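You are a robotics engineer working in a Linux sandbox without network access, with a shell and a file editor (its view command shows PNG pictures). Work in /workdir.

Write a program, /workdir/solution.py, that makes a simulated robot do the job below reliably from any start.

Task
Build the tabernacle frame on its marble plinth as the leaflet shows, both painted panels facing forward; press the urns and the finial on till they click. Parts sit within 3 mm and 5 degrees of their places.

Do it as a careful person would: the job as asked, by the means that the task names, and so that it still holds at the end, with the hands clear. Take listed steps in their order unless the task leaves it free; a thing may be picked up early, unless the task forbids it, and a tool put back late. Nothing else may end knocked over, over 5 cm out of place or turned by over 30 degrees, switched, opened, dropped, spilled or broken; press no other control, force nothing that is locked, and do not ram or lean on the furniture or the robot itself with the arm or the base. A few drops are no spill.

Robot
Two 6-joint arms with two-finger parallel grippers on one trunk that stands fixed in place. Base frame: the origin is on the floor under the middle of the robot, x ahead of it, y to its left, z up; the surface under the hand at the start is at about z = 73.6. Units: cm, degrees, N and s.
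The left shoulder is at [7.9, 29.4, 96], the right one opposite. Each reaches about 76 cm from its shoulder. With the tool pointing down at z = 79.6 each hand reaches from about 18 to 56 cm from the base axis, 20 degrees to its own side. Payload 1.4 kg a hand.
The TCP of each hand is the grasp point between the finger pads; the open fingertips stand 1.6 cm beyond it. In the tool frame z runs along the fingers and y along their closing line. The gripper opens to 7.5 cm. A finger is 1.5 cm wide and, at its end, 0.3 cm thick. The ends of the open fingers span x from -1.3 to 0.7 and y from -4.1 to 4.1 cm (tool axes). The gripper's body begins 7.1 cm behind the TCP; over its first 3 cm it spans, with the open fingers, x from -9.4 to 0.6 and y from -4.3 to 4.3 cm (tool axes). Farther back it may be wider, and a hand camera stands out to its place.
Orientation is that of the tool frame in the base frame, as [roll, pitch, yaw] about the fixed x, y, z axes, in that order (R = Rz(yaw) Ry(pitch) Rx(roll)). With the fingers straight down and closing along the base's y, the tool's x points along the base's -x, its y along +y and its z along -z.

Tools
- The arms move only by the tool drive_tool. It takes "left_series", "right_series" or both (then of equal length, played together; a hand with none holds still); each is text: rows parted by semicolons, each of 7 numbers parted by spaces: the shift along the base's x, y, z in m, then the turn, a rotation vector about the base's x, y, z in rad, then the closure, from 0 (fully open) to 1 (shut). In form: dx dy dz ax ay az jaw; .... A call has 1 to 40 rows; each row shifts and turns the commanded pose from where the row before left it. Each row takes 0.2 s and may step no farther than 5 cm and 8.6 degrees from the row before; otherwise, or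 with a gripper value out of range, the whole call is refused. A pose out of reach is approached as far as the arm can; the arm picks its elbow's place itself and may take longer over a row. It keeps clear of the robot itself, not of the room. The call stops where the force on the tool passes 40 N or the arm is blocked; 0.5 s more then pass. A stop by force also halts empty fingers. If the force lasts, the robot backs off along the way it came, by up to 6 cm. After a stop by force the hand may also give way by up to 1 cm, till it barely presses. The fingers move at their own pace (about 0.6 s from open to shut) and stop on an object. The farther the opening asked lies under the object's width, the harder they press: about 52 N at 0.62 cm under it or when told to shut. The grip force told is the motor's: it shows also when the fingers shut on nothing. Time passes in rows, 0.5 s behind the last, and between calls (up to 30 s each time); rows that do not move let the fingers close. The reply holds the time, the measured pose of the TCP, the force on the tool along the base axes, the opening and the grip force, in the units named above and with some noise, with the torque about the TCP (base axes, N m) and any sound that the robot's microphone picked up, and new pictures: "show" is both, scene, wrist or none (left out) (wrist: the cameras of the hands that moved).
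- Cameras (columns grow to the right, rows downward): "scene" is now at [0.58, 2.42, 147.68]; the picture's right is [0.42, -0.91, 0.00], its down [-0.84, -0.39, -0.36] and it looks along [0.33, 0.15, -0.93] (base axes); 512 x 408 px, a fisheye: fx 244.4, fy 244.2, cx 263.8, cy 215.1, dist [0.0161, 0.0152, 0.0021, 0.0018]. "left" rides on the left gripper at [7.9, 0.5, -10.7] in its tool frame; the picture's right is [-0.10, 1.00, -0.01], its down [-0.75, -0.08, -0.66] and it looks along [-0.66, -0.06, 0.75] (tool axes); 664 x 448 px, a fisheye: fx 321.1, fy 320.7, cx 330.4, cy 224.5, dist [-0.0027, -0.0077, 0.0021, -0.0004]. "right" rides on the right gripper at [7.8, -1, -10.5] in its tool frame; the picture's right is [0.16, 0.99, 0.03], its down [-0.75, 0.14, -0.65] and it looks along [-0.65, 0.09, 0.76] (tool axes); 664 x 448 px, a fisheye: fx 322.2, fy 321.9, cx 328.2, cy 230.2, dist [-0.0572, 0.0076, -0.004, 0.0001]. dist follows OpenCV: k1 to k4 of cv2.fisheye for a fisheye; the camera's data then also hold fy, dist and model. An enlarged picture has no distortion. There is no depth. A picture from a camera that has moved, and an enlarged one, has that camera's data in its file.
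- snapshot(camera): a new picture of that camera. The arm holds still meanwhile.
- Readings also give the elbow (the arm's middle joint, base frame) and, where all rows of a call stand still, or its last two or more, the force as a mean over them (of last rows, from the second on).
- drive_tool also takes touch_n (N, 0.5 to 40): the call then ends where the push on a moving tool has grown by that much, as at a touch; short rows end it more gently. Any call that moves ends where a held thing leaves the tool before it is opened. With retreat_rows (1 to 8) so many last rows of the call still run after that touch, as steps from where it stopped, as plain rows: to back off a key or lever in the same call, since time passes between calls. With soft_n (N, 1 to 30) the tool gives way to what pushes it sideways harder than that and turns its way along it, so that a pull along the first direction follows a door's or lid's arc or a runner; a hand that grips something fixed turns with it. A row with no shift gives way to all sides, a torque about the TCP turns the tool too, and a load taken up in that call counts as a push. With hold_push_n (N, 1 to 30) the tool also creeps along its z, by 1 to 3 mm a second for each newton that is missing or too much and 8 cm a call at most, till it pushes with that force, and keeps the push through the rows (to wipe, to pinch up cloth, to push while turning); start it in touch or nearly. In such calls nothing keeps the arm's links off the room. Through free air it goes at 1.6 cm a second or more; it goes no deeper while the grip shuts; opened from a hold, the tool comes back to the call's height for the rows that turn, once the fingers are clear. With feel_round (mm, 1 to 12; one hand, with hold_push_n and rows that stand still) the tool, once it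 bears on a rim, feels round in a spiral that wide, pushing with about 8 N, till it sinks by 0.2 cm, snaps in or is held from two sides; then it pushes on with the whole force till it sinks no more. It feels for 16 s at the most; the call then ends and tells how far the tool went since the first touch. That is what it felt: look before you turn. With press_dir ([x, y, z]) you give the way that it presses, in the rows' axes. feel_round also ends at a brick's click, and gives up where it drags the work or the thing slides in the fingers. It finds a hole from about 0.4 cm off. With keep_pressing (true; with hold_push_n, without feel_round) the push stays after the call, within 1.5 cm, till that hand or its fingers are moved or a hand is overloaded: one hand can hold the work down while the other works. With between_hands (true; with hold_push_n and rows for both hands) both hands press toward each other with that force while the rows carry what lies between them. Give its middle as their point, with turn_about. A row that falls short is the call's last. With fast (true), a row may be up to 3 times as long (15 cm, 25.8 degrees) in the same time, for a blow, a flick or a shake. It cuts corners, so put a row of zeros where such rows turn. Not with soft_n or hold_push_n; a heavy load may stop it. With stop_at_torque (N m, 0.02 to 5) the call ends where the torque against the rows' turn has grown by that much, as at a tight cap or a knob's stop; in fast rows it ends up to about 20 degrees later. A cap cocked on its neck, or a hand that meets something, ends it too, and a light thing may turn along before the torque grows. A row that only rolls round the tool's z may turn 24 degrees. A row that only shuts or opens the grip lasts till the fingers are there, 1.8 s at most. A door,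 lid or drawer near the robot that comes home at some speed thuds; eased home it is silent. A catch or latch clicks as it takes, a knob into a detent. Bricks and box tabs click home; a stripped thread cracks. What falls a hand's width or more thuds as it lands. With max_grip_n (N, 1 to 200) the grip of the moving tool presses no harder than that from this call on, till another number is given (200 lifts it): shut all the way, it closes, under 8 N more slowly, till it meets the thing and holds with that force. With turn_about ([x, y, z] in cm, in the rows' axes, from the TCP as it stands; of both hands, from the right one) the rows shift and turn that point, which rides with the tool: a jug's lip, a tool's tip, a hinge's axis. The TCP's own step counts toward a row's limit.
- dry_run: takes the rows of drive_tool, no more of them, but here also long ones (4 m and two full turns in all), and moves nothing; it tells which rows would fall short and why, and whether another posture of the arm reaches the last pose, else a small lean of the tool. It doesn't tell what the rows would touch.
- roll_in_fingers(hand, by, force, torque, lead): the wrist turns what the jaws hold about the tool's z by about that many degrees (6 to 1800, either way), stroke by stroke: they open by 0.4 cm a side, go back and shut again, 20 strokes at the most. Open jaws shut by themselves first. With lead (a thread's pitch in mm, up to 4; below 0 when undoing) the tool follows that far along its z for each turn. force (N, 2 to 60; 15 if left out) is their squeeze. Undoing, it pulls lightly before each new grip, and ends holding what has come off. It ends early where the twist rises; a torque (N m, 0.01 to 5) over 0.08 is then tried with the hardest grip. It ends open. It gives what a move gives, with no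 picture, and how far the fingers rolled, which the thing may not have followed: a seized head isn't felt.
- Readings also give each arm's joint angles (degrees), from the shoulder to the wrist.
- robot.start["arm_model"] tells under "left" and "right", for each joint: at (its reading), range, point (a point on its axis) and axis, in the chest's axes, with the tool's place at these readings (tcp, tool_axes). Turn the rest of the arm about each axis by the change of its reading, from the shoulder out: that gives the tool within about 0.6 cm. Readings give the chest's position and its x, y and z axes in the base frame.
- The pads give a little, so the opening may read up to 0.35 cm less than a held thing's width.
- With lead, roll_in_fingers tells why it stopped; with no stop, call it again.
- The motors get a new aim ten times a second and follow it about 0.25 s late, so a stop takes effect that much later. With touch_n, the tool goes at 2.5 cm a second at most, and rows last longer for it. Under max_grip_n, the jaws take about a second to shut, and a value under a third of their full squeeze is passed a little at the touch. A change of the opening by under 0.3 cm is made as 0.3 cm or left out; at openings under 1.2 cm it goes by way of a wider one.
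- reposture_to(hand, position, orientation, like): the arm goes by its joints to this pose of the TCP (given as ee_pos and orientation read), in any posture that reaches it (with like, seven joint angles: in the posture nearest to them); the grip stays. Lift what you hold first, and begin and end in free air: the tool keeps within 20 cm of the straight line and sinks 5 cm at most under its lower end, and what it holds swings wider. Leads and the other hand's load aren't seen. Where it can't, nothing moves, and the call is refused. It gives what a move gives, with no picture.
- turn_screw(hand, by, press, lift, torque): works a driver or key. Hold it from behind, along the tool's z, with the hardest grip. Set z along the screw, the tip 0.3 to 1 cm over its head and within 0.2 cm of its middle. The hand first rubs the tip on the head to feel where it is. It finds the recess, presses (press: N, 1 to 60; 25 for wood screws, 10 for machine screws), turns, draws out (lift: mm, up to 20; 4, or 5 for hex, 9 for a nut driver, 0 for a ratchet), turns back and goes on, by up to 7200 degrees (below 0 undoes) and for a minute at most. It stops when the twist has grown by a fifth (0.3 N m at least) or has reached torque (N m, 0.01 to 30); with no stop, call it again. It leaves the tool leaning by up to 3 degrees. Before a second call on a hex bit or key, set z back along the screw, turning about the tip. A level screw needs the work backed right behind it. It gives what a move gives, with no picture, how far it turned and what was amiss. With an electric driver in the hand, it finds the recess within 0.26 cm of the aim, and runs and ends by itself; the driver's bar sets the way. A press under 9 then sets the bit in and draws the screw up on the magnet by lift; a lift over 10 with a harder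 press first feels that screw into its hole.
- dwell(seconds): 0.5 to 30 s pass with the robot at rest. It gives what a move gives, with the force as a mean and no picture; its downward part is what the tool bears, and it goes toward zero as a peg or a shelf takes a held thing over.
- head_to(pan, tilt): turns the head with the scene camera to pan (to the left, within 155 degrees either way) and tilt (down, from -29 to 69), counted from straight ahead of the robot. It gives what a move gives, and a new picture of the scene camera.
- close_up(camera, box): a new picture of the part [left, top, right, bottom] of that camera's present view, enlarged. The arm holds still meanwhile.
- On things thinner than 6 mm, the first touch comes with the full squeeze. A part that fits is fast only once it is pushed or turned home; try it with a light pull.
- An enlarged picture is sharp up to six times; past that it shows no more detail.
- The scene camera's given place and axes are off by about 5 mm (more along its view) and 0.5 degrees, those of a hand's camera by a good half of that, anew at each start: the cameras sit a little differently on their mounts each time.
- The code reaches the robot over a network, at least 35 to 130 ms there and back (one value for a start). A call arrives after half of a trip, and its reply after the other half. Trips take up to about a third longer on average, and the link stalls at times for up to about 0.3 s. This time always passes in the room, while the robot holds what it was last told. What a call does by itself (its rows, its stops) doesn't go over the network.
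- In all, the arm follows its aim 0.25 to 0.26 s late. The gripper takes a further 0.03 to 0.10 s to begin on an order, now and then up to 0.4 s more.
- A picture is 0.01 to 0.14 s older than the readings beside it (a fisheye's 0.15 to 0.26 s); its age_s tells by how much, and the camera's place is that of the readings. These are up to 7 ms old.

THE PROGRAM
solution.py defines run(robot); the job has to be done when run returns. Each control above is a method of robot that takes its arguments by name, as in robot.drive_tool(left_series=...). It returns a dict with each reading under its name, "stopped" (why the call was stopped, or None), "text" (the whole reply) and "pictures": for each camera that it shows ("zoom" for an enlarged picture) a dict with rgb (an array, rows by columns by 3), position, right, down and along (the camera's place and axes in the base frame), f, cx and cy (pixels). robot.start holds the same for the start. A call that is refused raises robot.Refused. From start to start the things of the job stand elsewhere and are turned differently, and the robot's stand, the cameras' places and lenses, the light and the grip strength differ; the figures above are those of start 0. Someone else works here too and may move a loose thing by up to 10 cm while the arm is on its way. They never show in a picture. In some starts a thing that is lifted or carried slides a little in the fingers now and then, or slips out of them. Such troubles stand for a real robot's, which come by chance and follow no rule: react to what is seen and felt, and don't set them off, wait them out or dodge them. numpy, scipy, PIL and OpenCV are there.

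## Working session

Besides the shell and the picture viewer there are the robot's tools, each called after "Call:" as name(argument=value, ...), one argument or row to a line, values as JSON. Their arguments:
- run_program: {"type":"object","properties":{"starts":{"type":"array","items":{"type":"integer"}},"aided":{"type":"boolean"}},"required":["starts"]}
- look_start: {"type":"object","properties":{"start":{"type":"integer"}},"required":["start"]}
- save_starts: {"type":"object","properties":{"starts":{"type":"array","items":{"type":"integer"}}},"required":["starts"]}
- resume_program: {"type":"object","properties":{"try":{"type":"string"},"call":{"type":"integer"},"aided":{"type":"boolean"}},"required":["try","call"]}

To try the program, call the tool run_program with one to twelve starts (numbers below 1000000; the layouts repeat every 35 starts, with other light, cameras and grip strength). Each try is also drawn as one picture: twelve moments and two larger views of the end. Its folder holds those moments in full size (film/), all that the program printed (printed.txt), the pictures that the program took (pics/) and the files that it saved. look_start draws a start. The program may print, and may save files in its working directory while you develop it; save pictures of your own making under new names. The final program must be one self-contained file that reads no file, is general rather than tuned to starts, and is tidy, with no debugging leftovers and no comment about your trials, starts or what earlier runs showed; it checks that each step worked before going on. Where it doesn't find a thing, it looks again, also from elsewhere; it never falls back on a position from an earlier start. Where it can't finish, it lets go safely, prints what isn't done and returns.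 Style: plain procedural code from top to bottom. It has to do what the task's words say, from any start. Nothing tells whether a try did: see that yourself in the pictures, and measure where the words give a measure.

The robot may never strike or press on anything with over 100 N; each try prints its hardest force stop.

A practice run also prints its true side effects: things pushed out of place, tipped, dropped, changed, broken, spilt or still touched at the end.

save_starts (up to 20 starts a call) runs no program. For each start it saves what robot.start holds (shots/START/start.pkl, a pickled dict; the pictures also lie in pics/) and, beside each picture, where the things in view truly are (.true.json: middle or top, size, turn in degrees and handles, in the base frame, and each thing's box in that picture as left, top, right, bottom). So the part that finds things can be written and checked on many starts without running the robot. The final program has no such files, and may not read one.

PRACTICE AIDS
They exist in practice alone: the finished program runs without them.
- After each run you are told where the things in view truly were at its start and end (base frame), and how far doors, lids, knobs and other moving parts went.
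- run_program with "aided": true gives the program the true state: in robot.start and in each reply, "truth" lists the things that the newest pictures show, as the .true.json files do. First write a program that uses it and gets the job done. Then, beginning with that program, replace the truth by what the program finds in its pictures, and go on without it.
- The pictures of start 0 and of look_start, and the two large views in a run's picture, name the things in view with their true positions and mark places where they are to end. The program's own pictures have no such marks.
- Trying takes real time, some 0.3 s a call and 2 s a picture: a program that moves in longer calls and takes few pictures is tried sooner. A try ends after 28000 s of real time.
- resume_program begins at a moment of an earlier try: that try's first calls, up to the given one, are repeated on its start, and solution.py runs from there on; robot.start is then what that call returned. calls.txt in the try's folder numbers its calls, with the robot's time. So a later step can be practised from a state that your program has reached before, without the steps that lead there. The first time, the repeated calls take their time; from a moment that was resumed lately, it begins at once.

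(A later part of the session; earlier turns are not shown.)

```bash
cd /workdir && cat src/90_run.py
```

```text
# ---------------------------------------------------------------- the job

def open_seats(world):
    taken = [part['seat'] for part in frame_parts(world)]
    return [seat for step in STEPS for seat in step if seat not in taken]


def unpressed(world):
    return [part for part in frame_parts(world) if part['kind'] in PRESSED and not part.get('clicked')]


def to_press(world):
    return [part for part in unpressed(world) if part.get('presses', 0) < 4]


def advance(world, seat):
    """Make one carry toward filling a seat. A tool pose counts among the failures till its step has worked."""
    kind = seat[0]
    parts = loose_parts(world, kind)
    if not parts or 'plinth' in missing_kinds(world):
        raise Setback('the %s is not in sight' % ('plinth' if parts else kind))
    if kind in PANELS and not parts[0].get('faced'):
        check_face(world, parts[0])
    move = plan_rescue(world) or plan_step(world, seat)
    park(world, other_arm(world, move['arm']))
    world['failures'].append(move['tool'])
    if pick_up(world, move):
        world['failures'][-1] = move['place'] @ move['grip']
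        if move['final']:
            seat_part(world, move['arm'], move['place'], seat)
        else:
            set_down(world, move['arm'], move['place'])
    world['failures'].pop()


def free_hands(world):
    """Put down what a hand still holds, and open and raise a hand that has shut on something else or on nothing."""
    for arm in world['arms']:
        if arm['opening'] == 0:
            glide(world, arm, tool_pose(arm))
            if arm['held'] and arm['width'] > SHUT:
                lift(world, arm, 2.5)
                see_held(world, arm, look(world, arm))
                put_away(world, arm)
            else:
                world['parts'] = without(world['parts'], arm['held'])
                let_go(world, arm)


def build(world):
    """Fill the seats in the leaflet's order; after a setback, see how things stand and go on from there."""
    least_left, fruitless, unsure = np.inf, 0, False
    while fruitless < 14:
        try:
            if unsure:
                free_hands(world)
                take_stock(world)
            if to_press(world):
                press_home(world, to_press(world)[0])
            elif open_seats(world):
                advance(world, open_seats(world)[0])
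            else:
                return
            unsure = not open_seats(world) and not to_press(world)
        except Setback as why:
            print('Setback:', why)
            fruitless, unsure = fruitless + 1, True
        left = 2 * len(open_seats(world)) + len(to_press(world))
        least_left, fruitless = min(left, least_left), 0 if left < least_left else fruitless + 1
```

```bash
cd /workdir && cat src/85_skill.py
```

```text
# ---------------------------------------------------------------- picking and placing

SHUT = 0.3
LIGHT_GRIP, FULL_GRIP = 5, 200

# Where to try a part on its seat: how far aside, and in which direction from the line of sight.
TRIES = [(0, 0), (0.15, 180), (0.15, 0), (0.15, 90), (0.15, 270), (0, 0), *((0.28, yaw) for yaw in (150, 330, 210, 30))]
LOW_ENOUGH = {'capital': 0.7, 'urn': 0.4, 'finial': 0.4}


def fingers(arm):
    return [{'shape': FINGER_SHAPES[side], 'pose': tool_pose(arm) @ shift(side * (arm['width'] / 2 + 0.12) * Y)}
            for side in ENDS]


def see_held(world, arm, view, gain=0.04):
    """Find how the part sits in the fingers, and how well that fits; a new pose must fit better by the gain."""
    part, tool, camera, mount = arm['held'], tool_pose(arm), view['camera'], true_mount(arm)
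    things = blockers(world) + fingers(arm)
    views = [dict(view, balls=without_fingers(view['balls']))] + glance(world, part, things)

    def refit(in_hand, handicap):
        part['pose'], camera['pose'] = tool @ in_hand, tool @ mount
        sliding = [freedom([part], tool[:3, 3], [0.2, 0.1, 0.2], [1, 3, 1], tool[:3, :3])] if handicap else []
        fit(views, [part], things, [camera_freedom(view, part)] + sliding, CLOSE_FIT)
        return agreement(views, [part], things)[0] - handicap, part['pose'], camera['pose']

    tried = [refit(part['in_hand'], 0), refit(part['in_hand'], gain)]
    if best(tried)[0] < 0.75:
        slides = itertools.product((-0.7, 0, 0.7), (-0.6, 0, 0.6, 1.2), (-12, 0, 12))
        tried += [refit(shift([x, 0, z]) @ turn(tilt * Y) @ part['in_hand'], gain + 0.08) for x, z, tilt in slides]
    matched, part['pose'], camera['pose'] = best(tried)
    part['in_hand'] = mount @ inverse(camera['pose']) @ part['pose']
    trim_to(arm, camera)
    log('  views', [np.array(agreement([v], [part], things)) for v in views], np.array([t[0] for t in tried[:2]]), len(tried), (tool_pose(arm) - tool)[:3, 3])
    shot(views, world['parts'], part['kind'])
    if arm['width'] < SHUT:
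        raise Setback('the %s has slipped out' % part['kind'])
    return matched


def close_on(world, arm, part, grip, width):
    """Shut the fingers; the part centres and squares itself between the pads.

    A part that is taken askew gets a light grip at first, as a hard one would wedge it in its rack.
    """
    in_hand = max(inverse(tool_pose(arm)) @ part['pose'] @ symmetries(part['kind']), key=lambda at: np.trace(at @ grip))
    askew = in_hand @ grip
    slant = angle(askew[:3, 1], Y)
    set_opening(world, arm, 0, max_grip_n=LIGHT_GRIP if slant > 5 and part['kind'] in PANELS else FULL_GRIP)
    if not -0.45 < arm['width'] + 0.15 - width < 0.45 + slant / 15:
        raise Setback('the fingers missed the %s' % part['kind'])
    part['in_hand'] = shift(-askew[1, 3] * Y) @ turn(np.degrees(np.cross(askew[:3, 1], Y))) @ in_hand
    arm['held'], arm['pressed'] = part, part if part['kind'] in PRESSED else None


def pick_up(world, move):
    """Take a part and lift it; tells whether things still lay as the move was planned for."""
    part, arm, count = move['part'], move['arm'], len(world['parts'])
    approach = inverse(part['pose']) @ move['tool']
    arm['opening'] = opening_for(move['width'])
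    travel_to(world, arm, move['tool'] @ shift(-BACK_OFF * Z))
    view = look(world, arm)
    if not still_there(world, view, part):
        forget(world, part)
    forget_gone(world, view, [other for other in without(loose_parts(world), part)
                              if length(middle_of(other) - eye_of(view)) < 30])
    if world['ghosts']:
        find_parts(world, view)
        if len(world['parts']) < count:
            raise Setback('a part is not where it was')
        world['ghosts'] = []
        return False
    home_in(world, arm, part['pose'] @ approach @ shift(-BACK_OFF * Z), 0.5)
    home_in(world, arm, part['pose'] @ approach @ shift(-0.4 * Z), 0.4)
    still_there(world, look(world, arm), part)
    home_in(world, arm, part['pose'] @ approach, 0.15)
    close_on(world, arm, part, move['grip'], move['width'])
    lift(world, arm, LIFT)
    set_opening(world, arm, 0, max_grip_n=FULL_GRIP)
    see_held(world, arm, look(world, arm), -0.05)
    return True


def lift(world, arm, height):
    """Raise the held part; where it does not come along, leave it."""
    start = tool_pose(arm)
    targets = np.array([shift(height * Z + back * unit(arm['foot'] - start[:3, 3])) @ start for back in (0, 0.5, 1, 2, 3)])
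    try:
        home_in(world, arm, targets[np.minimum(joints_for(arm, targets)[1], 0).argmax()], 0.8)
    except Setback:
        if arm['width'] > SHUT and (tool_pose(arm) - start)[2, 3] < 1:
            let_go(world, arm)
        raise


def lower(world, arm, goal, depth):
    """Let the held part straight down, shaking it where it catches; gives the height at which it stays."""
    part = arm['held']
    height = (part['pose'] - goal)[2, 3]
    tool, lowest = shift(-height * Z) @ tool_pose(arm), 0 if part['kind'] in SLIDE else -0.4
    for _ in range(8):
        aim, before = max(min(height, depth) - 0.8, lowest), min(height, depth - 0.2)
        glide(world, arm, shift(aim * Z) @ tool, 0.4, touching=True)
        log('    low %.2f'%aim, (part['pose'] - goal)[:3, 3], turn_between(goal, part['pose']).round(1), arm['force'].round())
        if max(aim + 0.35, 0.2) < (part['pose'] - goal)[2, 3] < depth - 0.15:
            wiggle(world, arm, shift(aim * Z) @ tool)
            log('    wig     ', (part['pose'] - goal)[:3, 3], turn_between(goal, part['pose']).round(1), arm['force'].round())
        height = (part['pose'] - goal)[2, 3]
        if aim == lowest or height > before - 0.15:
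            break
    return height


def let_go(world, arm):
    glide(world, arm, tool_pose(arm))
    arm['held'] = None
    set_opening(world, arm, opening_for(arm['width']), max_grip_n=FULL_GRIP)
    retreats = np.array([tool_pose(arm) @ shift(-back * Z) for back in np.linspace(BACK_OFF, 0, 10)])
    glide(world, arm, retreats[np.minimum(joints_for(arm, retreats)[1], -1).argmax()])


def touch_down(world, arm, most):
    """Go on downward till the held part is borne, and let go."""
    tool = tool_pose(arm)
    for depth in np.arange(0.9, most, 0.4):
        glide(world, arm, shift(-depth * Z) @ tool, 0.4, touching=True)
        if (tool - tool_pose(arm))[2, 3] < 0.95 * depth - 0.2:
            break
    let_go(world, arm)


def set_down(world, arm, place):
    """Put the held part on the mat."""
    part = arm['held']
    travel_to(world, arm, shift(LIFT * Z) @ place @ inverse(part['in_hand']))
    doubt = 0.6 if see_held(world, arm, look(world, arm)) > 0.55 else 3
    home_in(world, arm, shift(doubt * Z) @ place @ inverse(part['in_hand']), 0.3)
    touch_down(world, arm, doubt + 2)
    part['pose'] = settled(world, part['shape'], place[:3, :3], middle_of(part))
    if not still_there(world, look(world, arm, [part]), part):
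        raise Setback('the %s did not stay where it was put' % part['kind'])


def insert(world, arm, on_plinth, depth, lead_in):
    """Line the held part up over its seat and let it down; where it meets the rim, try a little aside."""
    part, plinth = arm['held'], the_plinth(world)

    def tool_for(offset):
        return shift(offset) @ plinth['pose'] @ on_plinth @ inverse(part['in_hand'])

    def check_grip():
        joints, room = joints_for(arm, approaches(tool_for(0 * Z))[:4])
        apart = arm_gaps(arm, arm_balls(arm, joints, arm['width']), obstacles(world, part), 1)
        if room.min() < -1 or apart.min() < -0.1:
            raise Setback('the grip on the %s no longer suits its seat' % part['kind'])

    def see_both():
        view = look(world, arm)
        if see_held(world, arm, view) < 0.5:
            raise Setback('the %s has turned in the fingers' % part['kind'])
        if not see_frame(world, view):
            raise Setback('the frame is not where it was')
        check_grip()

    check_grip()
    travel_to(world, arm, tool_for(LIFT * Z + lead_in))
    see_both()
    swoop(world, arm, tool_for((depth + 0.9) * Z + lead_in / 2), lead_in)
    see_both()
    sight = heading((part['pose'] - tool_pose(arm) @ arm['mount'])[:3, 3])
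    for count, (far, yaw) in enumerate(TRIES):
        aside = far * turn((sight + yaw) * Z)[:3, 0]
        hover = aside + (depth + 0.45) * Z
        for share in (1, 0.7, 0.5, 0.5):
            swoop(world, arm, between(tool_pose(arm), tool_for(hover), [share])[0], lead_in)
            see_both()
            goal = plinth['pose'] @ on_plinth
            miss = (part['pose'] - goal)[:3, 3] - hover
            log('    hov', aside, miss, turn_between(goal, part['pose']).round(1), 'sight %.0f' % sight)
            if length(miss[:2]) + abs(turn_between(goal, part['pose'])[2]) * part['shape']['size'][0] / 200 < 0.1:
                break
        low_enough = max(LOW_ENOUGH.get(part['kind'], 0.27), min(0.27 + 0.1 * count, depth - 0.35, 0.6))
        if lower(world, arm, goal, depth) < low_enough or part.get('clicked'):
            return
        glide(world, arm, tool_for(hover), 0.5, touching=True)
    raise Setback('the %s does not go onto its seat' % part['kind'])


def check_seat(world, view, part, home, seat):
    """See whether a part that was let go sits on its seat, is perched on it, or is gone."""
    part['pose'], eye, things, tried = home, view['camera']['pose'], blockers(world), []
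    views = [view] + glance(world, part, things)
    rise, lean = seat[3] * world['scale'], np.degrees(min(seat[3] / part['shape']['size'][0], 0.25))
    for height, tilt in ((0, 0), (rise, 0), (rise / 2, lean), (rise / 2, -lean)):
        part['pose'], view['camera']['pose'] = shift(height * Z) @ home @ turn(tilt * Y), eye
        free = freedom([part], part['pose'][:3, 3], *((0.3, 6) if height else ([0.06, 0.06, 0.04], 1)))
        fit(views, [part], things, [free, camera_freedom(view)], CLOSE_FIT[0 if height else 1:])
        tried.append((likeness(world, views, part, without(things, part)) - 0.15 * (height > 0), part['pose']))
    score, part['pose'] = best(tried)
    log('   seen', np.array([t[0] for t in tried]), middle_of(part) - middle_of(dict(part, pose=home)), turn_between(home, part['pose']), len(views))
    shot(views, world['parts'], 'after')
    if agreement(views, [part], things)[1] > 5 * part['shape']['radius']:
        if score < 0.35:
            world['parts'] = without(world['parts'], part)
            raise Setback('the %s has fallen off' % part['kind'])
        if length(middle_of(part) - moved(home, part['shape']['middle'])) > 0.4 or angle(part['pose'][:3, 2], Z) > 5:
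            raise Setback('the %s does not sit right' % part['kind'])
    part['pose'], part['seat'] = home, seat


def seat_part(world, arm, place, seat):
    part, plinth = arm['held'], the_plinth(world)
    on_plinth, slide = inverse(plinth['pose']) @ place, SLIDE.get(part['kind'], 0)
    clear_of_apron = 0.7 * np.sign(seat[1]) * plinth['pose'][:3, 0] * (part['kind'] == 'pedestal')
    try:
        insert(world, arm, on_plinth, seat[3] * world['scale'] - slide, clear_of_apron)
    except Setback as why:
        if arm['width'] > SHUT or length((part['pose'] - place)[:3, 3]) > LIFT + 1:
            glide(world, arm, shift(clear_of_apron) @ tool_pose(arm))
            raise
        print('Over its seat:', why)
    let_go(world, arm)
    check_seat(world, look(world, arm, [part]), part, shift(-slide * Z) @ plinth['pose'] @ on_plinth, seat)


def press_home(world, part):
    """Grip a seated part and push it straight down, harder and harder till it clicks."""
    part['presses'] = part.get('presses', 0) + 1
    arm, tool, width = plan_press(world, part)
    grip, arm['opening'] = inverse(part['pose']) @ tool, opening_for(width)
    park(world, other_arm(world, arm))
    world['failures'].append(tool)
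    travel_to(world, arm, tool @ shift(-BACK_OFF * Z))
    if not see_frame(world, look(world, arm)):
        raise Setback('the frame is not where it was')
    home = part['pose']
    home_in(world, arm, home @ grip, 0.15)
    close_on(world, arm, part, grip, width)
    tool = tool_pose(arm)

    def push(newtons, sunk, touching):
        joints = solve_joints(arm, readings_for(arm, [shift(-depth * Z) @ tool for depth in sunk]))[0]
        lead = np.array(newtons)[:, None] * overdrive(arm, joints, home[:3, 3])
        drive(world, arm, link_poses(arm, joints + lead)[-1], touching)

    try:
        for force in range(6, HARDEST_PUSH + 1, 3):
            push([force - 2, force - 1, force, force, force], [(tool - tool_pose(arm))[2, 3]], True)
            log('    press', force, (part['pose'] - home)[:3, 3], turn_between(tool, tool_pose(arm)).round(1), arm['force'].round(1))
            if part.get('clicked'):
                break
        push(np.linspace(force, 0.5, 10), np.linspace((tool - tool_pose(arm))[2, 3], 0.1, 10), False)
    finally:
        arm['held'], part['pose'] = None, home
    let_go(world, arm)
    if not part.get('clicked'):
        raise Setback('the %s has not clicked on' % part['kind'])
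    world['failures'].pop()


def put_away(world, arm):
    """Put the held part down wherever its present grip allows."""
    part, side = arm['held'], int(arm is world['arms'][1])
    grip = [inverse(part['in_hand'])[None], np.array([arm['width']]), None]
    hanging = turn_between(np.eye(4), DOWN @ part['in_hand'])
    for rest in RESTS[part['kind']] + [hanging]:
        tables = [grip_table(world, part, shift(0.5 * Z) @ at, grip) for at in free_places(world, part, 5, [rest])]
        worth, tool = best([(-np.inf, None)] + [(-costs[side, 0] - grudges(world, tools[side, 0]), tools[side, 0])
                                                for costs, tools in tables])
        if np.isfinite(worth):
            world['failures'].append(tool)
            set_down(world, arm, shift(-0.5 * Z) @ tool @ part['in_hand'])
            world['failures'].pop()
            return
    raise Setback('there is no room to put the %s down' % part['kind'])
```

```bash
cd /workdir && cat src/80_plan.py src/82_stock.py
```

```text
# ---------------------------------------------------------------- choosing grips

# The leaflet's steps after the plinth: kind, place along the plinth, height of its foot,
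# and how far it slides down onto its seat.
STEPS = [[('apron', 0, 1.4, 0.6)], [('pedestal', end * SPAN, 2, 1.2) for end in ENDS], [('sill', 0, 5, 2)],
         [('base', end * SPAN, 6.2, 0.8) for end in ENDS], [('column', end * SPAN, 7.8, 0.9) for end in ENDS],
         [('landscape', 0, 5.4, 0.8)], [('capital', end * SPAN, 17, 2.5) for end in ENDS], [('frieze', 0, 18.6, 0.9)],
         [('cornice', 0, 20.8, 1.9)], [('pediment', 0, 21.8, 0.8)],
         [('finial', 0, 25.4, 0.9)], [('urn', end * URN_SPAN, 21.8, 0.9) for end in ENDS]]

# A capital is let go this far up its peg, as the landscape leaves the fingers no room lower down.
SLIDE = {'capital': 1.1}

ONE_WAY, TWO_WAYS, FOUR_WAYS, ALL_ROUND = ([yaw * Z for yaw in range(0, 360, step)] for step in (360, 180, 90, 30))

# Where the fingers can pinch each kind: x, z, the height of the face below, the width,
# the turns of the closing line from y, and how much less that pinch is liked.
PINCHES = {
    'plinth': [(SPAN, 2.6, 2, 1.25, FOUR_WAYS, 0)],
    'apron': [(x, 2.5, 0, 0.8, TWO_WAYS, abs(x) / 3) for x in (0, -3.8, 3.8)],
    'landscape': [(x, z, 0, 1, TWO_WAYS, abs(x) / 3) for x in (0, -3.8, 3.8) for z in (11.7, 8)],
    'sill': [(x, 0.6, 0, 5.2, TWO_WAYS if x else ONE_WAY, x / 2) for x in (0, 4, 8)],
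    'cornice': [(x, 0.55, 0, 5.6, TWO_WAYS if x else ONE_WAY, x / 2) for x in (0, 4, 8)]
    + [(TENON_SPAN, 1.45, 1, 0.8, FOUR_WAYS, 10)],
    'frieze': [(x, 1.2, 0, 3.8, TWO_WAYS if x else ONE_WAY, x / 2) for x in (0, 3.5, 7)]
    + [(URN_SPAN, 3.1, 2.2, 0.8, ALL_ROUND, 20)],
    'pediment': [(0, 1.9, 0, 2.4, ONE_WAY, 0), (3, 1.3, 0, 2.4, TWO_WAYS, 1), (0, 4.05, 3.6, 0.8, ALL_ROUND[:6], 12)],
    'column': [(0, z, 0, 2.12 - 0.03 * z, ONE_WAY, abs(z - 6) / 4) for z in (8, 6, 3.5)],
    'pedestal': [(0, 1.9, 0, 3.8, ONE_WAY, 0), (0, 3.9, 3, 0.8, ALL_ROUND[:3], 5)],
    'capital': [(0, 1.2, 0, 3, ONE_WAY, 0)],
    'base': [(0, 0.6, 0, 3.04, ONE_WAY, 0), (0, 2.05, 1.6, 0.8, ONE_WAY, 8)],
    'urn': [(0, 2.2, 0, 2.38, ONE_WAY, 0), (0, 1.75, -9, 3.5, [90 * X, -90 * X], 8)],
    'finial': [(0, 1.4, 0, 2, ONE_WAY, 0), (0, 1.48, -9, 2.97, [90 * X, -90 * X], 8)],
}
PANELS, PRESSED = ('apron', 'landscape'), ('urn', 'finial')

# Some parts can be taken askew by up to three times these turns; they right themselves between the pads.
SLANTS = {'apron': 7 * X, 'landscape': 7 * X, 'capital': 7 * Z, 'pedestal': 7 * Z, 'base': 5.5 * X,
          'urn': 7 * X, 'finial': 7 * X}
BACK_OFF, LIFT = 4.5, 3.5
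HARDEST_PUSH = 30


def opening_for(width):
    return np.clip(1.15 * width + 1.1, 2.8, FULL_OPENING)


def grips(kind, form, scale):
    """Tool poses in a part's frame, with their widths and costs."""
    found, part = [], {'shape': form, 'pose': np.eye(4)}
    for x, z, ledge, width, spins, cost in PINCHES[kind]:
        shallow = z - ledge < 1
        slopes = [0] if ledge < 0 else range(-50, 51, 10) if ledge else range(-180, 180, 10)
        for spin, slope, short in itertools.product(spins, slopes, [1.25] if shallow else [0, 0.7, 1.25]):
            tool = shift([x * scale, 0, z * scale]) @ turn(spin) @ turn(slope * Y) @ DOWN @ shift(-short * Z)
            finger = placed_balls(tool, FINGER)
            too_low = max(ledge * scale + 0.15 - (finger[:, 2] - finger[:, 3]).min(), 0) if abs(slope) <= 50 else 0
            if too_low < 0.45 and gaps(placed_balls(tool, PALM), [part], 1).min() > 0.3:
                found.append((shift(too_low * Z) @ tool, width * scale, cost + (short + too_low - 0.6 * shallow) ** 2))
    return [np.array(column) for column in zip(*found)]


def symmetries(kind):
    return hinge(0 * Z, 2, np.arange(0, 360, 360 / (FOLDS[kind] or 24)))


def approaches(tools):
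    """The poses that a tool passes just before and after it grips or lets go."""
    return np.stack([tools, shift(LIFT / 2 * Z) @ tools, shift(LIFT * Z) @ tools,
                     tools @ shift(-BACK_OFF / 2 * Z), tools @ shift(-BACK_OFF * Z)], -3)


def tool_costs(arm, tools, opening, things, floor):
    """How awkward these tool poses are for an arm to grip or let go in; infinite where it cannot."""
    costs = np.full(len(tools), np.inf)
    hand = hand_balls(arm, opening)
    above_floor = (tools[:, 2, :3] @ hand[:, :3].T + tools[:, 2, 3:] - 1.2 * hand[:, 3]).min(1) > floor
    usable = np.flatnonzero(above_floor & (tools[:, 2, 2] < 0.2) & (np.abs(tools[:, 2, 1]) < 0.6))
    usable = usable[joints_for(arm, tools[usable])[1] > 2]
    joints, room = joints_for(arm, approaches(tools[usable]))
    room = np.minimum(room, 2 * wrist_reach(arm, joints) - 13).min(1)
    usable, joints, room = usable[room > 2], joints[room > 2], room[room > 2]
    if len(usable):
        balls = arm_balls(arm, joints.reshape(-1, 6), opening)
        apart, margins = arm_gaps(arm, balls, things, 1.8), np.clip(0.25 * balls[:, 3:, 3], 0.1, 0.6)
        least, spare = (gap.reshape(len(usable), -1).min(1) for gap in (apart - margins / 2, apart - margins))
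        sight, bend = tools[usable, :3, :3] @ -arm['mount'][:3, 3], joints[..., 2].min(1) - arm['crook']
        tight = np.where(least > 0, 2.5 * np.maximum(1.2 - spare, 0) ** 2 + 40 * np.maximum(-spare, 0), np.inf)
        strained = 16 * np.exp(-room / 4) + (np.maximum(30 - bend, 0) / 8) ** 2 + (joints[:, 0, 4] / 50 - 1.8) ** 2
        tilted = angle(sight, -Z) / 90 + (angle(tools[usable, :3, 2], -Z) / 55) ** 2 + 6 * np.abs(tools[usable, 2, 1])
        costs[usable] = tight + strained + tilted
    return costs


def grip_table(world, part, at, choices, slants=(0,), offsets=(0,)):
    """For each arm and each of the grips, its cost on a part in this pose, and the tool pose that has it."""
    upright, widths, _ = choices
    variants = []
    for slant, offset in itertools.product(slants, offsets):
        askew = turn(slant * SLANTS.get(part['kind'], Z)) @ upright
        askew[:, :3, 3] = upright[:, :3, 3] + offset * askew[:, :3, 1]
        variants += [(at @ turned_round @ askew, 2 * abs(slant) + slant ** 2 + 10 * abs(offset))
                     for turned_round in symmetries(part['kind'])]
    tools, extra = map(np.array, zip(*variants))
    mat = world['mat']
    floor = min(mat['pose'][2, 3], moved(at, part['shape']['corners'])[:, 2].min())
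    things = obstacles(world, part, world['table'], mat if floor > mat['pose'][2, 3] - 0.1 else None)
    costs = np.zeros((2, *tools.shape[:2])) + extra[:, None]
    for (side, arm), width in itertools.product(enumerate(world['arms']), set(widths.round(1))):
        some = widths.round(1) == width
        found = tool_costs(arm, tools[:, some].reshape(-1, 4, 4), opening_for(width), things, floor)
        costs[side][:, some] += found.reshape(len(tools), -1)
    return costs.min(1), tools[costs.argmin(1), np.arange(len(widths))]


def free_places(world, part, count, rests, shunned=()):
    """Poses in which a part can lie on the mat with room around it; those between the arms come first."""
    form, mat = part['shape'], world['mat']
    spots = moved(mat['pose'], world['scale'] * np.mgrid[-46:47:2, -22:8:2, 0:1].reshape(3, -1).T)
    half = np.where(form['size'] == form['size'].max(), form['size'] / 2 - 1, 0)
    for rest in rests:
        folds = FOLDS[part['kind']] if abs(turn(rest)[2, 2]) > 0.99 else 1
        for yaw in np.arange(0, 360 / folds, 30) if folds else [0]:
            axes = (turn(yaw * Z) @ turn(rest))[:3, :3]
            balls = table((spots[:, None] + np.linspace(-half, half, 7) @ axes.T * [1, 1, 0]).reshape(-1, 3) + Z, 2)
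            room = np.minimum(gaps(balls, without(blockers(world), part, mat), 6), -beyond_mat(world, balls[:, :3]).max(1))
            room = np.minimum(room, gaps(balls, shunned, 20) - 10).reshape(len(spots), -1).min(1)
            worth = np.where(room > 2, room - 0.4 * cdist(spots, [arm['foot'] for arm in world['arms']]).max(1), -np.inf)
            for _ in range(count):
                if np.isfinite(worth.max()):
                    spot = spots[worth.argmax()]
                    worth[length(spots - spot) < 13] = -np.inf
                    yield settled(world, form, axes, spot)


def pick_table(world, part):
    """The grip table of a part where it lies; in a tight spot the fingers may also come down off centre."""
    slants = range(-3, 4) if part['kind'] in SLANTS else (0,)
    for offsets in ((0,), (-0.4, 0, 0.4)):
        costs, tools = grip_table(world, part, part['pose'], world['grips'][part['kind']], slants, offsets)
        if costs.min() < 6:
            break
    return costs, tools


def grudges(world, tools):
    """Added costs for tool poses like those that went wrong."""
    costs = np.zeros(tools.shape[:-2])
    for failed in world['failures']:
        apart = (tools - failed)[..., :3, :] / [0.5, 0.5, 0.5, 3]
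        costs += 8 * np.exp(-(apart ** 2).sum((-2, -1)))
    return costs


def plan_move(world, part, goals):
    """The cheapest way to bring a part to one of the goals, by way of the mat if need be: its first carry."""
    choices = world['grips'][part['kind']]
    places = [part['pose'], *goals]
    tables = [pick_table(world, part)] + [grip_table(world, part, at, choices) for at in goals]
    if not goals or np.isinf(tables[0][0]).all() or all(np.isinf(costs).all() for costs, _ in tables[1:]):
        return None
    for count, rests, enough in ((0, [], 18), (2, [0 * X], 30), (5, RESTS[part['kind']], np.inf)):
        for at in free_places(world, part, count, rests):
            places.append(at)
            tables.append(grip_table(world, part, at, choices))
        costs = np.array([costs + grudges(world, tools) + choices[2] / 2 + 3 for costs, tools in tables])
        carries = np.array([(row + costs).min((1, 2)) for row in costs])
        total, after, _ = dijkstra(np.where(np.isfinite(carries), carries, 0), indices=range(1, len(goals) + 1),
                                   return_predecessors=True, min_only=True)
        if total[0] < enough:
            both = costs[0] + costs[after[0]]
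            side, grip = np.unravel_index(both.argmin(), both.shape)
            return {'part': part, 'cost': total[0], 'arm': world['arms'][side], 'width': choices[1][grip],
                    'tool': tables[0][1][side, grip], 'grip': choices[0][grip], 'final': after[0] <= len(goals),
                    'place': tables[after[0]][1][side, grip] @ inverse(choices[0][grip])}
    return None


def loose_parts(world, kind=None):
    return [part for part in world['parts'] if 'seat' not in part and kind in (None, part['kind'])]


def plan_aside(world, part, shunned):
    """A carry that takes a part well away from some things."""
    move = plan_move(world, part, list(free_places(world, part, 4, RESTS[part['kind']][:1], shunned)))
    return move and dict(move, final=False)


def plan_clearing(world, part, goals, depth=2):
    """A carry that takes away a neighbour that keeps the hands from a part or from its goal."""
    ends = [dict(part, pose=at) for at in (part['pose'], *goals)]
    near = [other for other in without(loose_parts(world), part)
            if gaps(table(middle_of(other), other['shape']['radius']), ends, 13) < 12]
    for group in itertools.chain(*(itertools.combinations(near, count) for count in (1, 2, 3))):
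        cleared = dict(world, parts=without(world['parts'], *group))
        tables = [pick_table(cleared, part)] + [grip_table(cleared, part, at, world['grips'][part['kind']]) for at in goals]
        if all(np.isfinite(costs).any() for costs, _ in tables):
            for other in group:
                move = plan_aside(world, other, ends) or (depth > 1 and plan_clearing(world, other, [], depth - 1))
                if move:
                    return move
    return None


def plan_rescue(world):
    """A carry that takes a part from where the rising frame would keep the hands from it."""
    plinth, seats = the_plinth(world), open_seats(world)
    for part in loose_parts(world):
        if not part.get('free') and length(middle_of(part) - middle_of(plinth)) < 28:
            earlier = seats[:max(k for k, seat in enumerate(seats) if seat[0] == part['kind'])]
            frame = [{'shape': world['shapes'][seat[0]], 'pose': seat_pose(world, seat)} for seat in earlier]
            now, then = (pick_table(dict(world, parts=frame_parts(world) + more), part)[0].min() for more in ([], frame))
            part['free'] = not then > now + 6
            move = not part['free'] and plan_aside(world, part, [plinth])
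            if move:
                return move
    return None


def plan_step(world, seat):
    """The next carry toward filling a seat."""
    parts, goal = loose_parts(world, seat[0]), shift(SLIDE.get(seat[0], 0) * Z) @ seat_pose(world, seat)
    for plan in (plan_move, plan_clearing):
        moves = list(filter(None, (plan(world, part, [goal]) for part in parts)))
        if moves:
            return min(moves, key=lambda move: move['cost'])
    raise Setback('no hand can bring the %s to its seat' % seat[0])


def plan_press(world, part):
    """The arm and the tool pose in which the joints bend least under a push on a seated part."""
    tools, widths, _ = world['grips'][part['kind']]
    lowest = (placed_balls(tools, FINGER) @ [0, 0, 1, -1]).min(1)
    tools = tools[(widths == widths[0]) & (lowest > 0.65) & (lowest < 1.4)]
    tools = np.vstack(part['pose'] @ symmetries(part['kind'])[:, None] @ tools)
    options = []
    for arm in world['arms']:
        joints = joints_for(arm, tools)[0]
        lead = HARDEST_PUSH * overdrive(arm, joints, part['pose'][:3, 3])
        beyond = np.maximum(joints + lead - arm['limits'][:, 1] + 2, 0).max(1)
        costs = tool_costs(arm, tools, opening_for(widths[0]), obstacles(world, part), 0)
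        costs += np.abs(lead[:, 3:]).max(1) / 2 + beyond + grudges(world, tools)
        options.append((-costs.min(), arm, tools[costs.argmin()], widths[0]))
    if np.isinf(best(options)[0]):
        raise Setback('no hand can press the %s' % part['kind'])
    return best(options)[1:]

# ---------------------------------------------------------------- keeping track of the parts

CLOSE_FIT = (0.3, 0.2, 0.15, 0.1, 0.06, 0.04)


def frame_parts(world):
    return [part for part in world['parts'] if 'seat' in part]


def the_plinth(world):
    """The plinth, with its front taken to be the long side that is nearer to the robot."""
    for plinth in loose_parts(world, 'plinth'):
        plinth['seat'] = ('plinth', 0, 0, 0)
        if plinth['pose'][:3, 1] @ world['rearward'] < 0:
            plinth['pose'] = plinth['pose'] @ turn(180 * Z)
        world['rearward'] = plinth['pose'][:3, 1]
    return next(part for part in world['parts'] if part['kind'] == 'plinth')


def seat_pose(world, seat):
    return the_plinth(world)['pose'] @ shift(world['scale'] * (seat[1] * X + seat[2] * Z))


def see_frame(world, view, spreads=CLOSE_FIT[2:]):
    """Refit what is built so far as one; tells whether the view bears it out."""
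    frame = frame_parts(world)
    free = freedom(frame, middle_of(the_plinth(world)), [spreads[0], spreads[0], 0.001], [0.01, 0.01, 4 * spreads[0]])
    fit([view], frame, blockers(world), [free], spreads)
    matched, shown = agreement([view], frame, blockers(world))
    return matched > 0.5 or shown < 100


def still_there(world, view, part):
    """Refit a loose part, widely only where that fits clearly better; tells whether the view bears it out."""
    before, tried = part['pose'], []
    for doubt, handicap in ((0.2, 0), (1, 0.1)):
        part['pose'] = before
        fit([view], [part], blockers(world), [resting_freedom(world, part, doubt)], CLOSE_FIT)
        matched, shown = agreement([view], [part], blockers(world))
        tried.append((matched - handicap, shown, part['pose']))
    matched, shown, part['pose'] = best(tried)
    if likeness(world, [view], part, without(blockers(world), part)) > 0.4 or (matched > 0.75 and shown > 15):
        return True
    part['pose'] = before
    return False


def forget(world, part):
    world['parts'], world['ghosts'] = without(world['parts'], part), world['ghosts'] + [part]


def forget_gone(world, view, parts):
    """Forget those of the parts that a view shows not to be there, but keep clear of their places for a while."""
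    for part in sorted(parts, key=lambda part: length(middle_of(part) - eye_of(view))):
        matched, shown = agreement([view], [part], blockers(world))
        if shown > 25 and matched < 0.55 and not still_there(world, view, part):
            forget(world, part)


def follow_mat(world, view):
    """Should the mat have slid, move all that is on it along."""
    mat, things = world['mat'], blockers(world)
    trial = dict(mat)
    fit([view], [trial], without(things, mat), [freedom([trial], mat['pose'][:3, 3], [3, 3, 0.001], [0.001, 0.001, 4])],
        np.geomspace(2.5, 0.05, 14))
    if agreement([view], [trial], without(things, mat))[0] > agreement([view], [mat], without(things, mat))[0] + 0.1:
        slide = trial['pose'] @ inverse(mat['pose'])
        for thing in world['parts'] + [mat, world['racks'], world['easel']]:
            thing['pose'] = slide @ thing['pose']


def take_stock(world):
    """With the arms out of the way, forget the parts that are not where they were, and find them anew."""
    for arm in world['arms']:
        park(world, arm)
    view = survey(world, world['mat']['pose'][2, 3])
    follow_mat(world, view)
    frame = sorted(frame_parts(world), key=lambda part: part['seat'][2])
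    if frame and not see_frame(world, view, CLOSE_FIT):
        for reach, yaws in ((12, range(-90, 90, 4)), (2, range(-4, 5))):
            slide_into_line(view, frame, without(blockers(world), *frame), reach, yaws)
        see_frame(world, view, CLOSE_FIT)
    forget_gone(world, view, world['parts'])
    world['ghosts'] = []
    find_parts(world, view)
    search(world, view)


def search(world, view):
    """Look with the hands for missing parts, first where the scene camera cannot see."""
    spots = moved(world['mat']['pose'], world['scale'] * np.mgrid[-52:53:2, -26:17:2, 1:2].reshape(3, -1).T)
    spots = spots[gaps(table(spots, 0), world['parts'] + world['fixtures'], 2) > 1]
    wanted = np.ones(len(spots))
    wanted[visible(view, spots, blockers(world))] = 0.02
    for _ in range(6):
        if not missing_kinds(world):
            break
        together = cdist(spots, spots) < 7
        group = np.flatnonzero(together[(together @ wanted).argmax()])
        group = group[wanted[group] > wanted[group].max() / 2]

        def slant(joints, eyes):
            return angle(eyes - spots[group].mean(0), Z) / 20 + world['chance'].uniform(0, 1, len(eyes))

        options = [(*viewpoint(world, arm, spots[group], (24, 32), slant, 3), arm) for arm in world['arms']]
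        _, joints, arm = min(options, key=lambda option: option[0])
        wanted[group] *= 0.5
        if joints is not None:
            park(world, other_arm(world, arm))
            travel(world, arm, joints, 3)
            view = look(world, arm)
            find_parts(world, view)
            wanted[visible(view, spots, blockers(world))] *= 0.3


def painted_side(world, view, panel):
    """Above 0 where a view bears out which side of a panel is painted, below 0 where it shows the reverse."""
    paint_maps(world, view)
    votes = 0
    for sense in (1, -1):
        trial = dict(panel, pose=panel['pose'] @ turn(90 * (1 - sense) * Z))
        points, paints = seen_skin(view, trial, blockers(world))
        yellowness = sample(view['tones'], project(view, points[paints != GOLD]))[:, 2] - view['camera']['grey'][1]
        votes += sense * np.clip((0.12 - yellowness) / 0.2, -1, 1).sum()
    return votes


def check_face(world, panel):
    """Look at a panel's face to be sure which side is painted."""
    spot = moved(panel['pose'], 0.85 * panel['shape']['size'][2] * Z)
    points = spot + np.outer((-3, 0, 3), panel['pose'][:3, 0])

    def slant(joints, eyes):
        return world['chance'].uniform(0, 1, len(eyes)) + 8 * (1 - np.abs(unit(eyes - spot) @ panel['pose'][:3, 1]))

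    options = [(*viewpoint(world, arm, points, (22, 30), slant, 3, [panel]), arm) for arm in world['arms']]
    _, joints, arm = min(options, key=lambda option: option[0])
    if joints is not None:
        park(world, other_arm(world, arm))
        travel(world, arm, joints, 3)
        view = look(world, arm)
        votes = painted_side(world, view, panel)
        panel['pose'] = panel['pose'] @ turn(180 * (votes < 0) * Z)
        panel['faced'] = abs(votes) > 15 and still_there(world, view, panel)
    if not panel.get('faced'):
        raise Setback('the painted side of the %s is not clear' % panel['kind'])


def get_bearings(world):
    """Raise the arms, find the mat and the parts, and learn the arms' errors."""
    robot, arms = world['robot'], world['arms']
    for arm in arms:
        follow(world, arm, [arm['joints'], PARKED])
    picture = robot.head_to(pan=5, tilt=62)['pictures']['scene']
    world['scene'] = {'pose': camera_pose(picture), 'grey': np.zeros(2, np.float32)}
    world['overview'] = make_view(picture, world['scene'])
    view = survey(world, 74.5)
    if not find_mat(world, view, 74.5):
        raise Setback('the mat is not in sight')
    find_parts(world, view)
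    for arm in arms:
        locate_hand(world, arm, robot.start['pictures'][arm['name']])
        learn_arm(world, arm)
        park(world, arm)
    learn_scale(world)
    world['grips'] = {kind: grips(kind, world['shapes'][kind], world['scale']) for kind in PINCHES}
    search(world, view)
```

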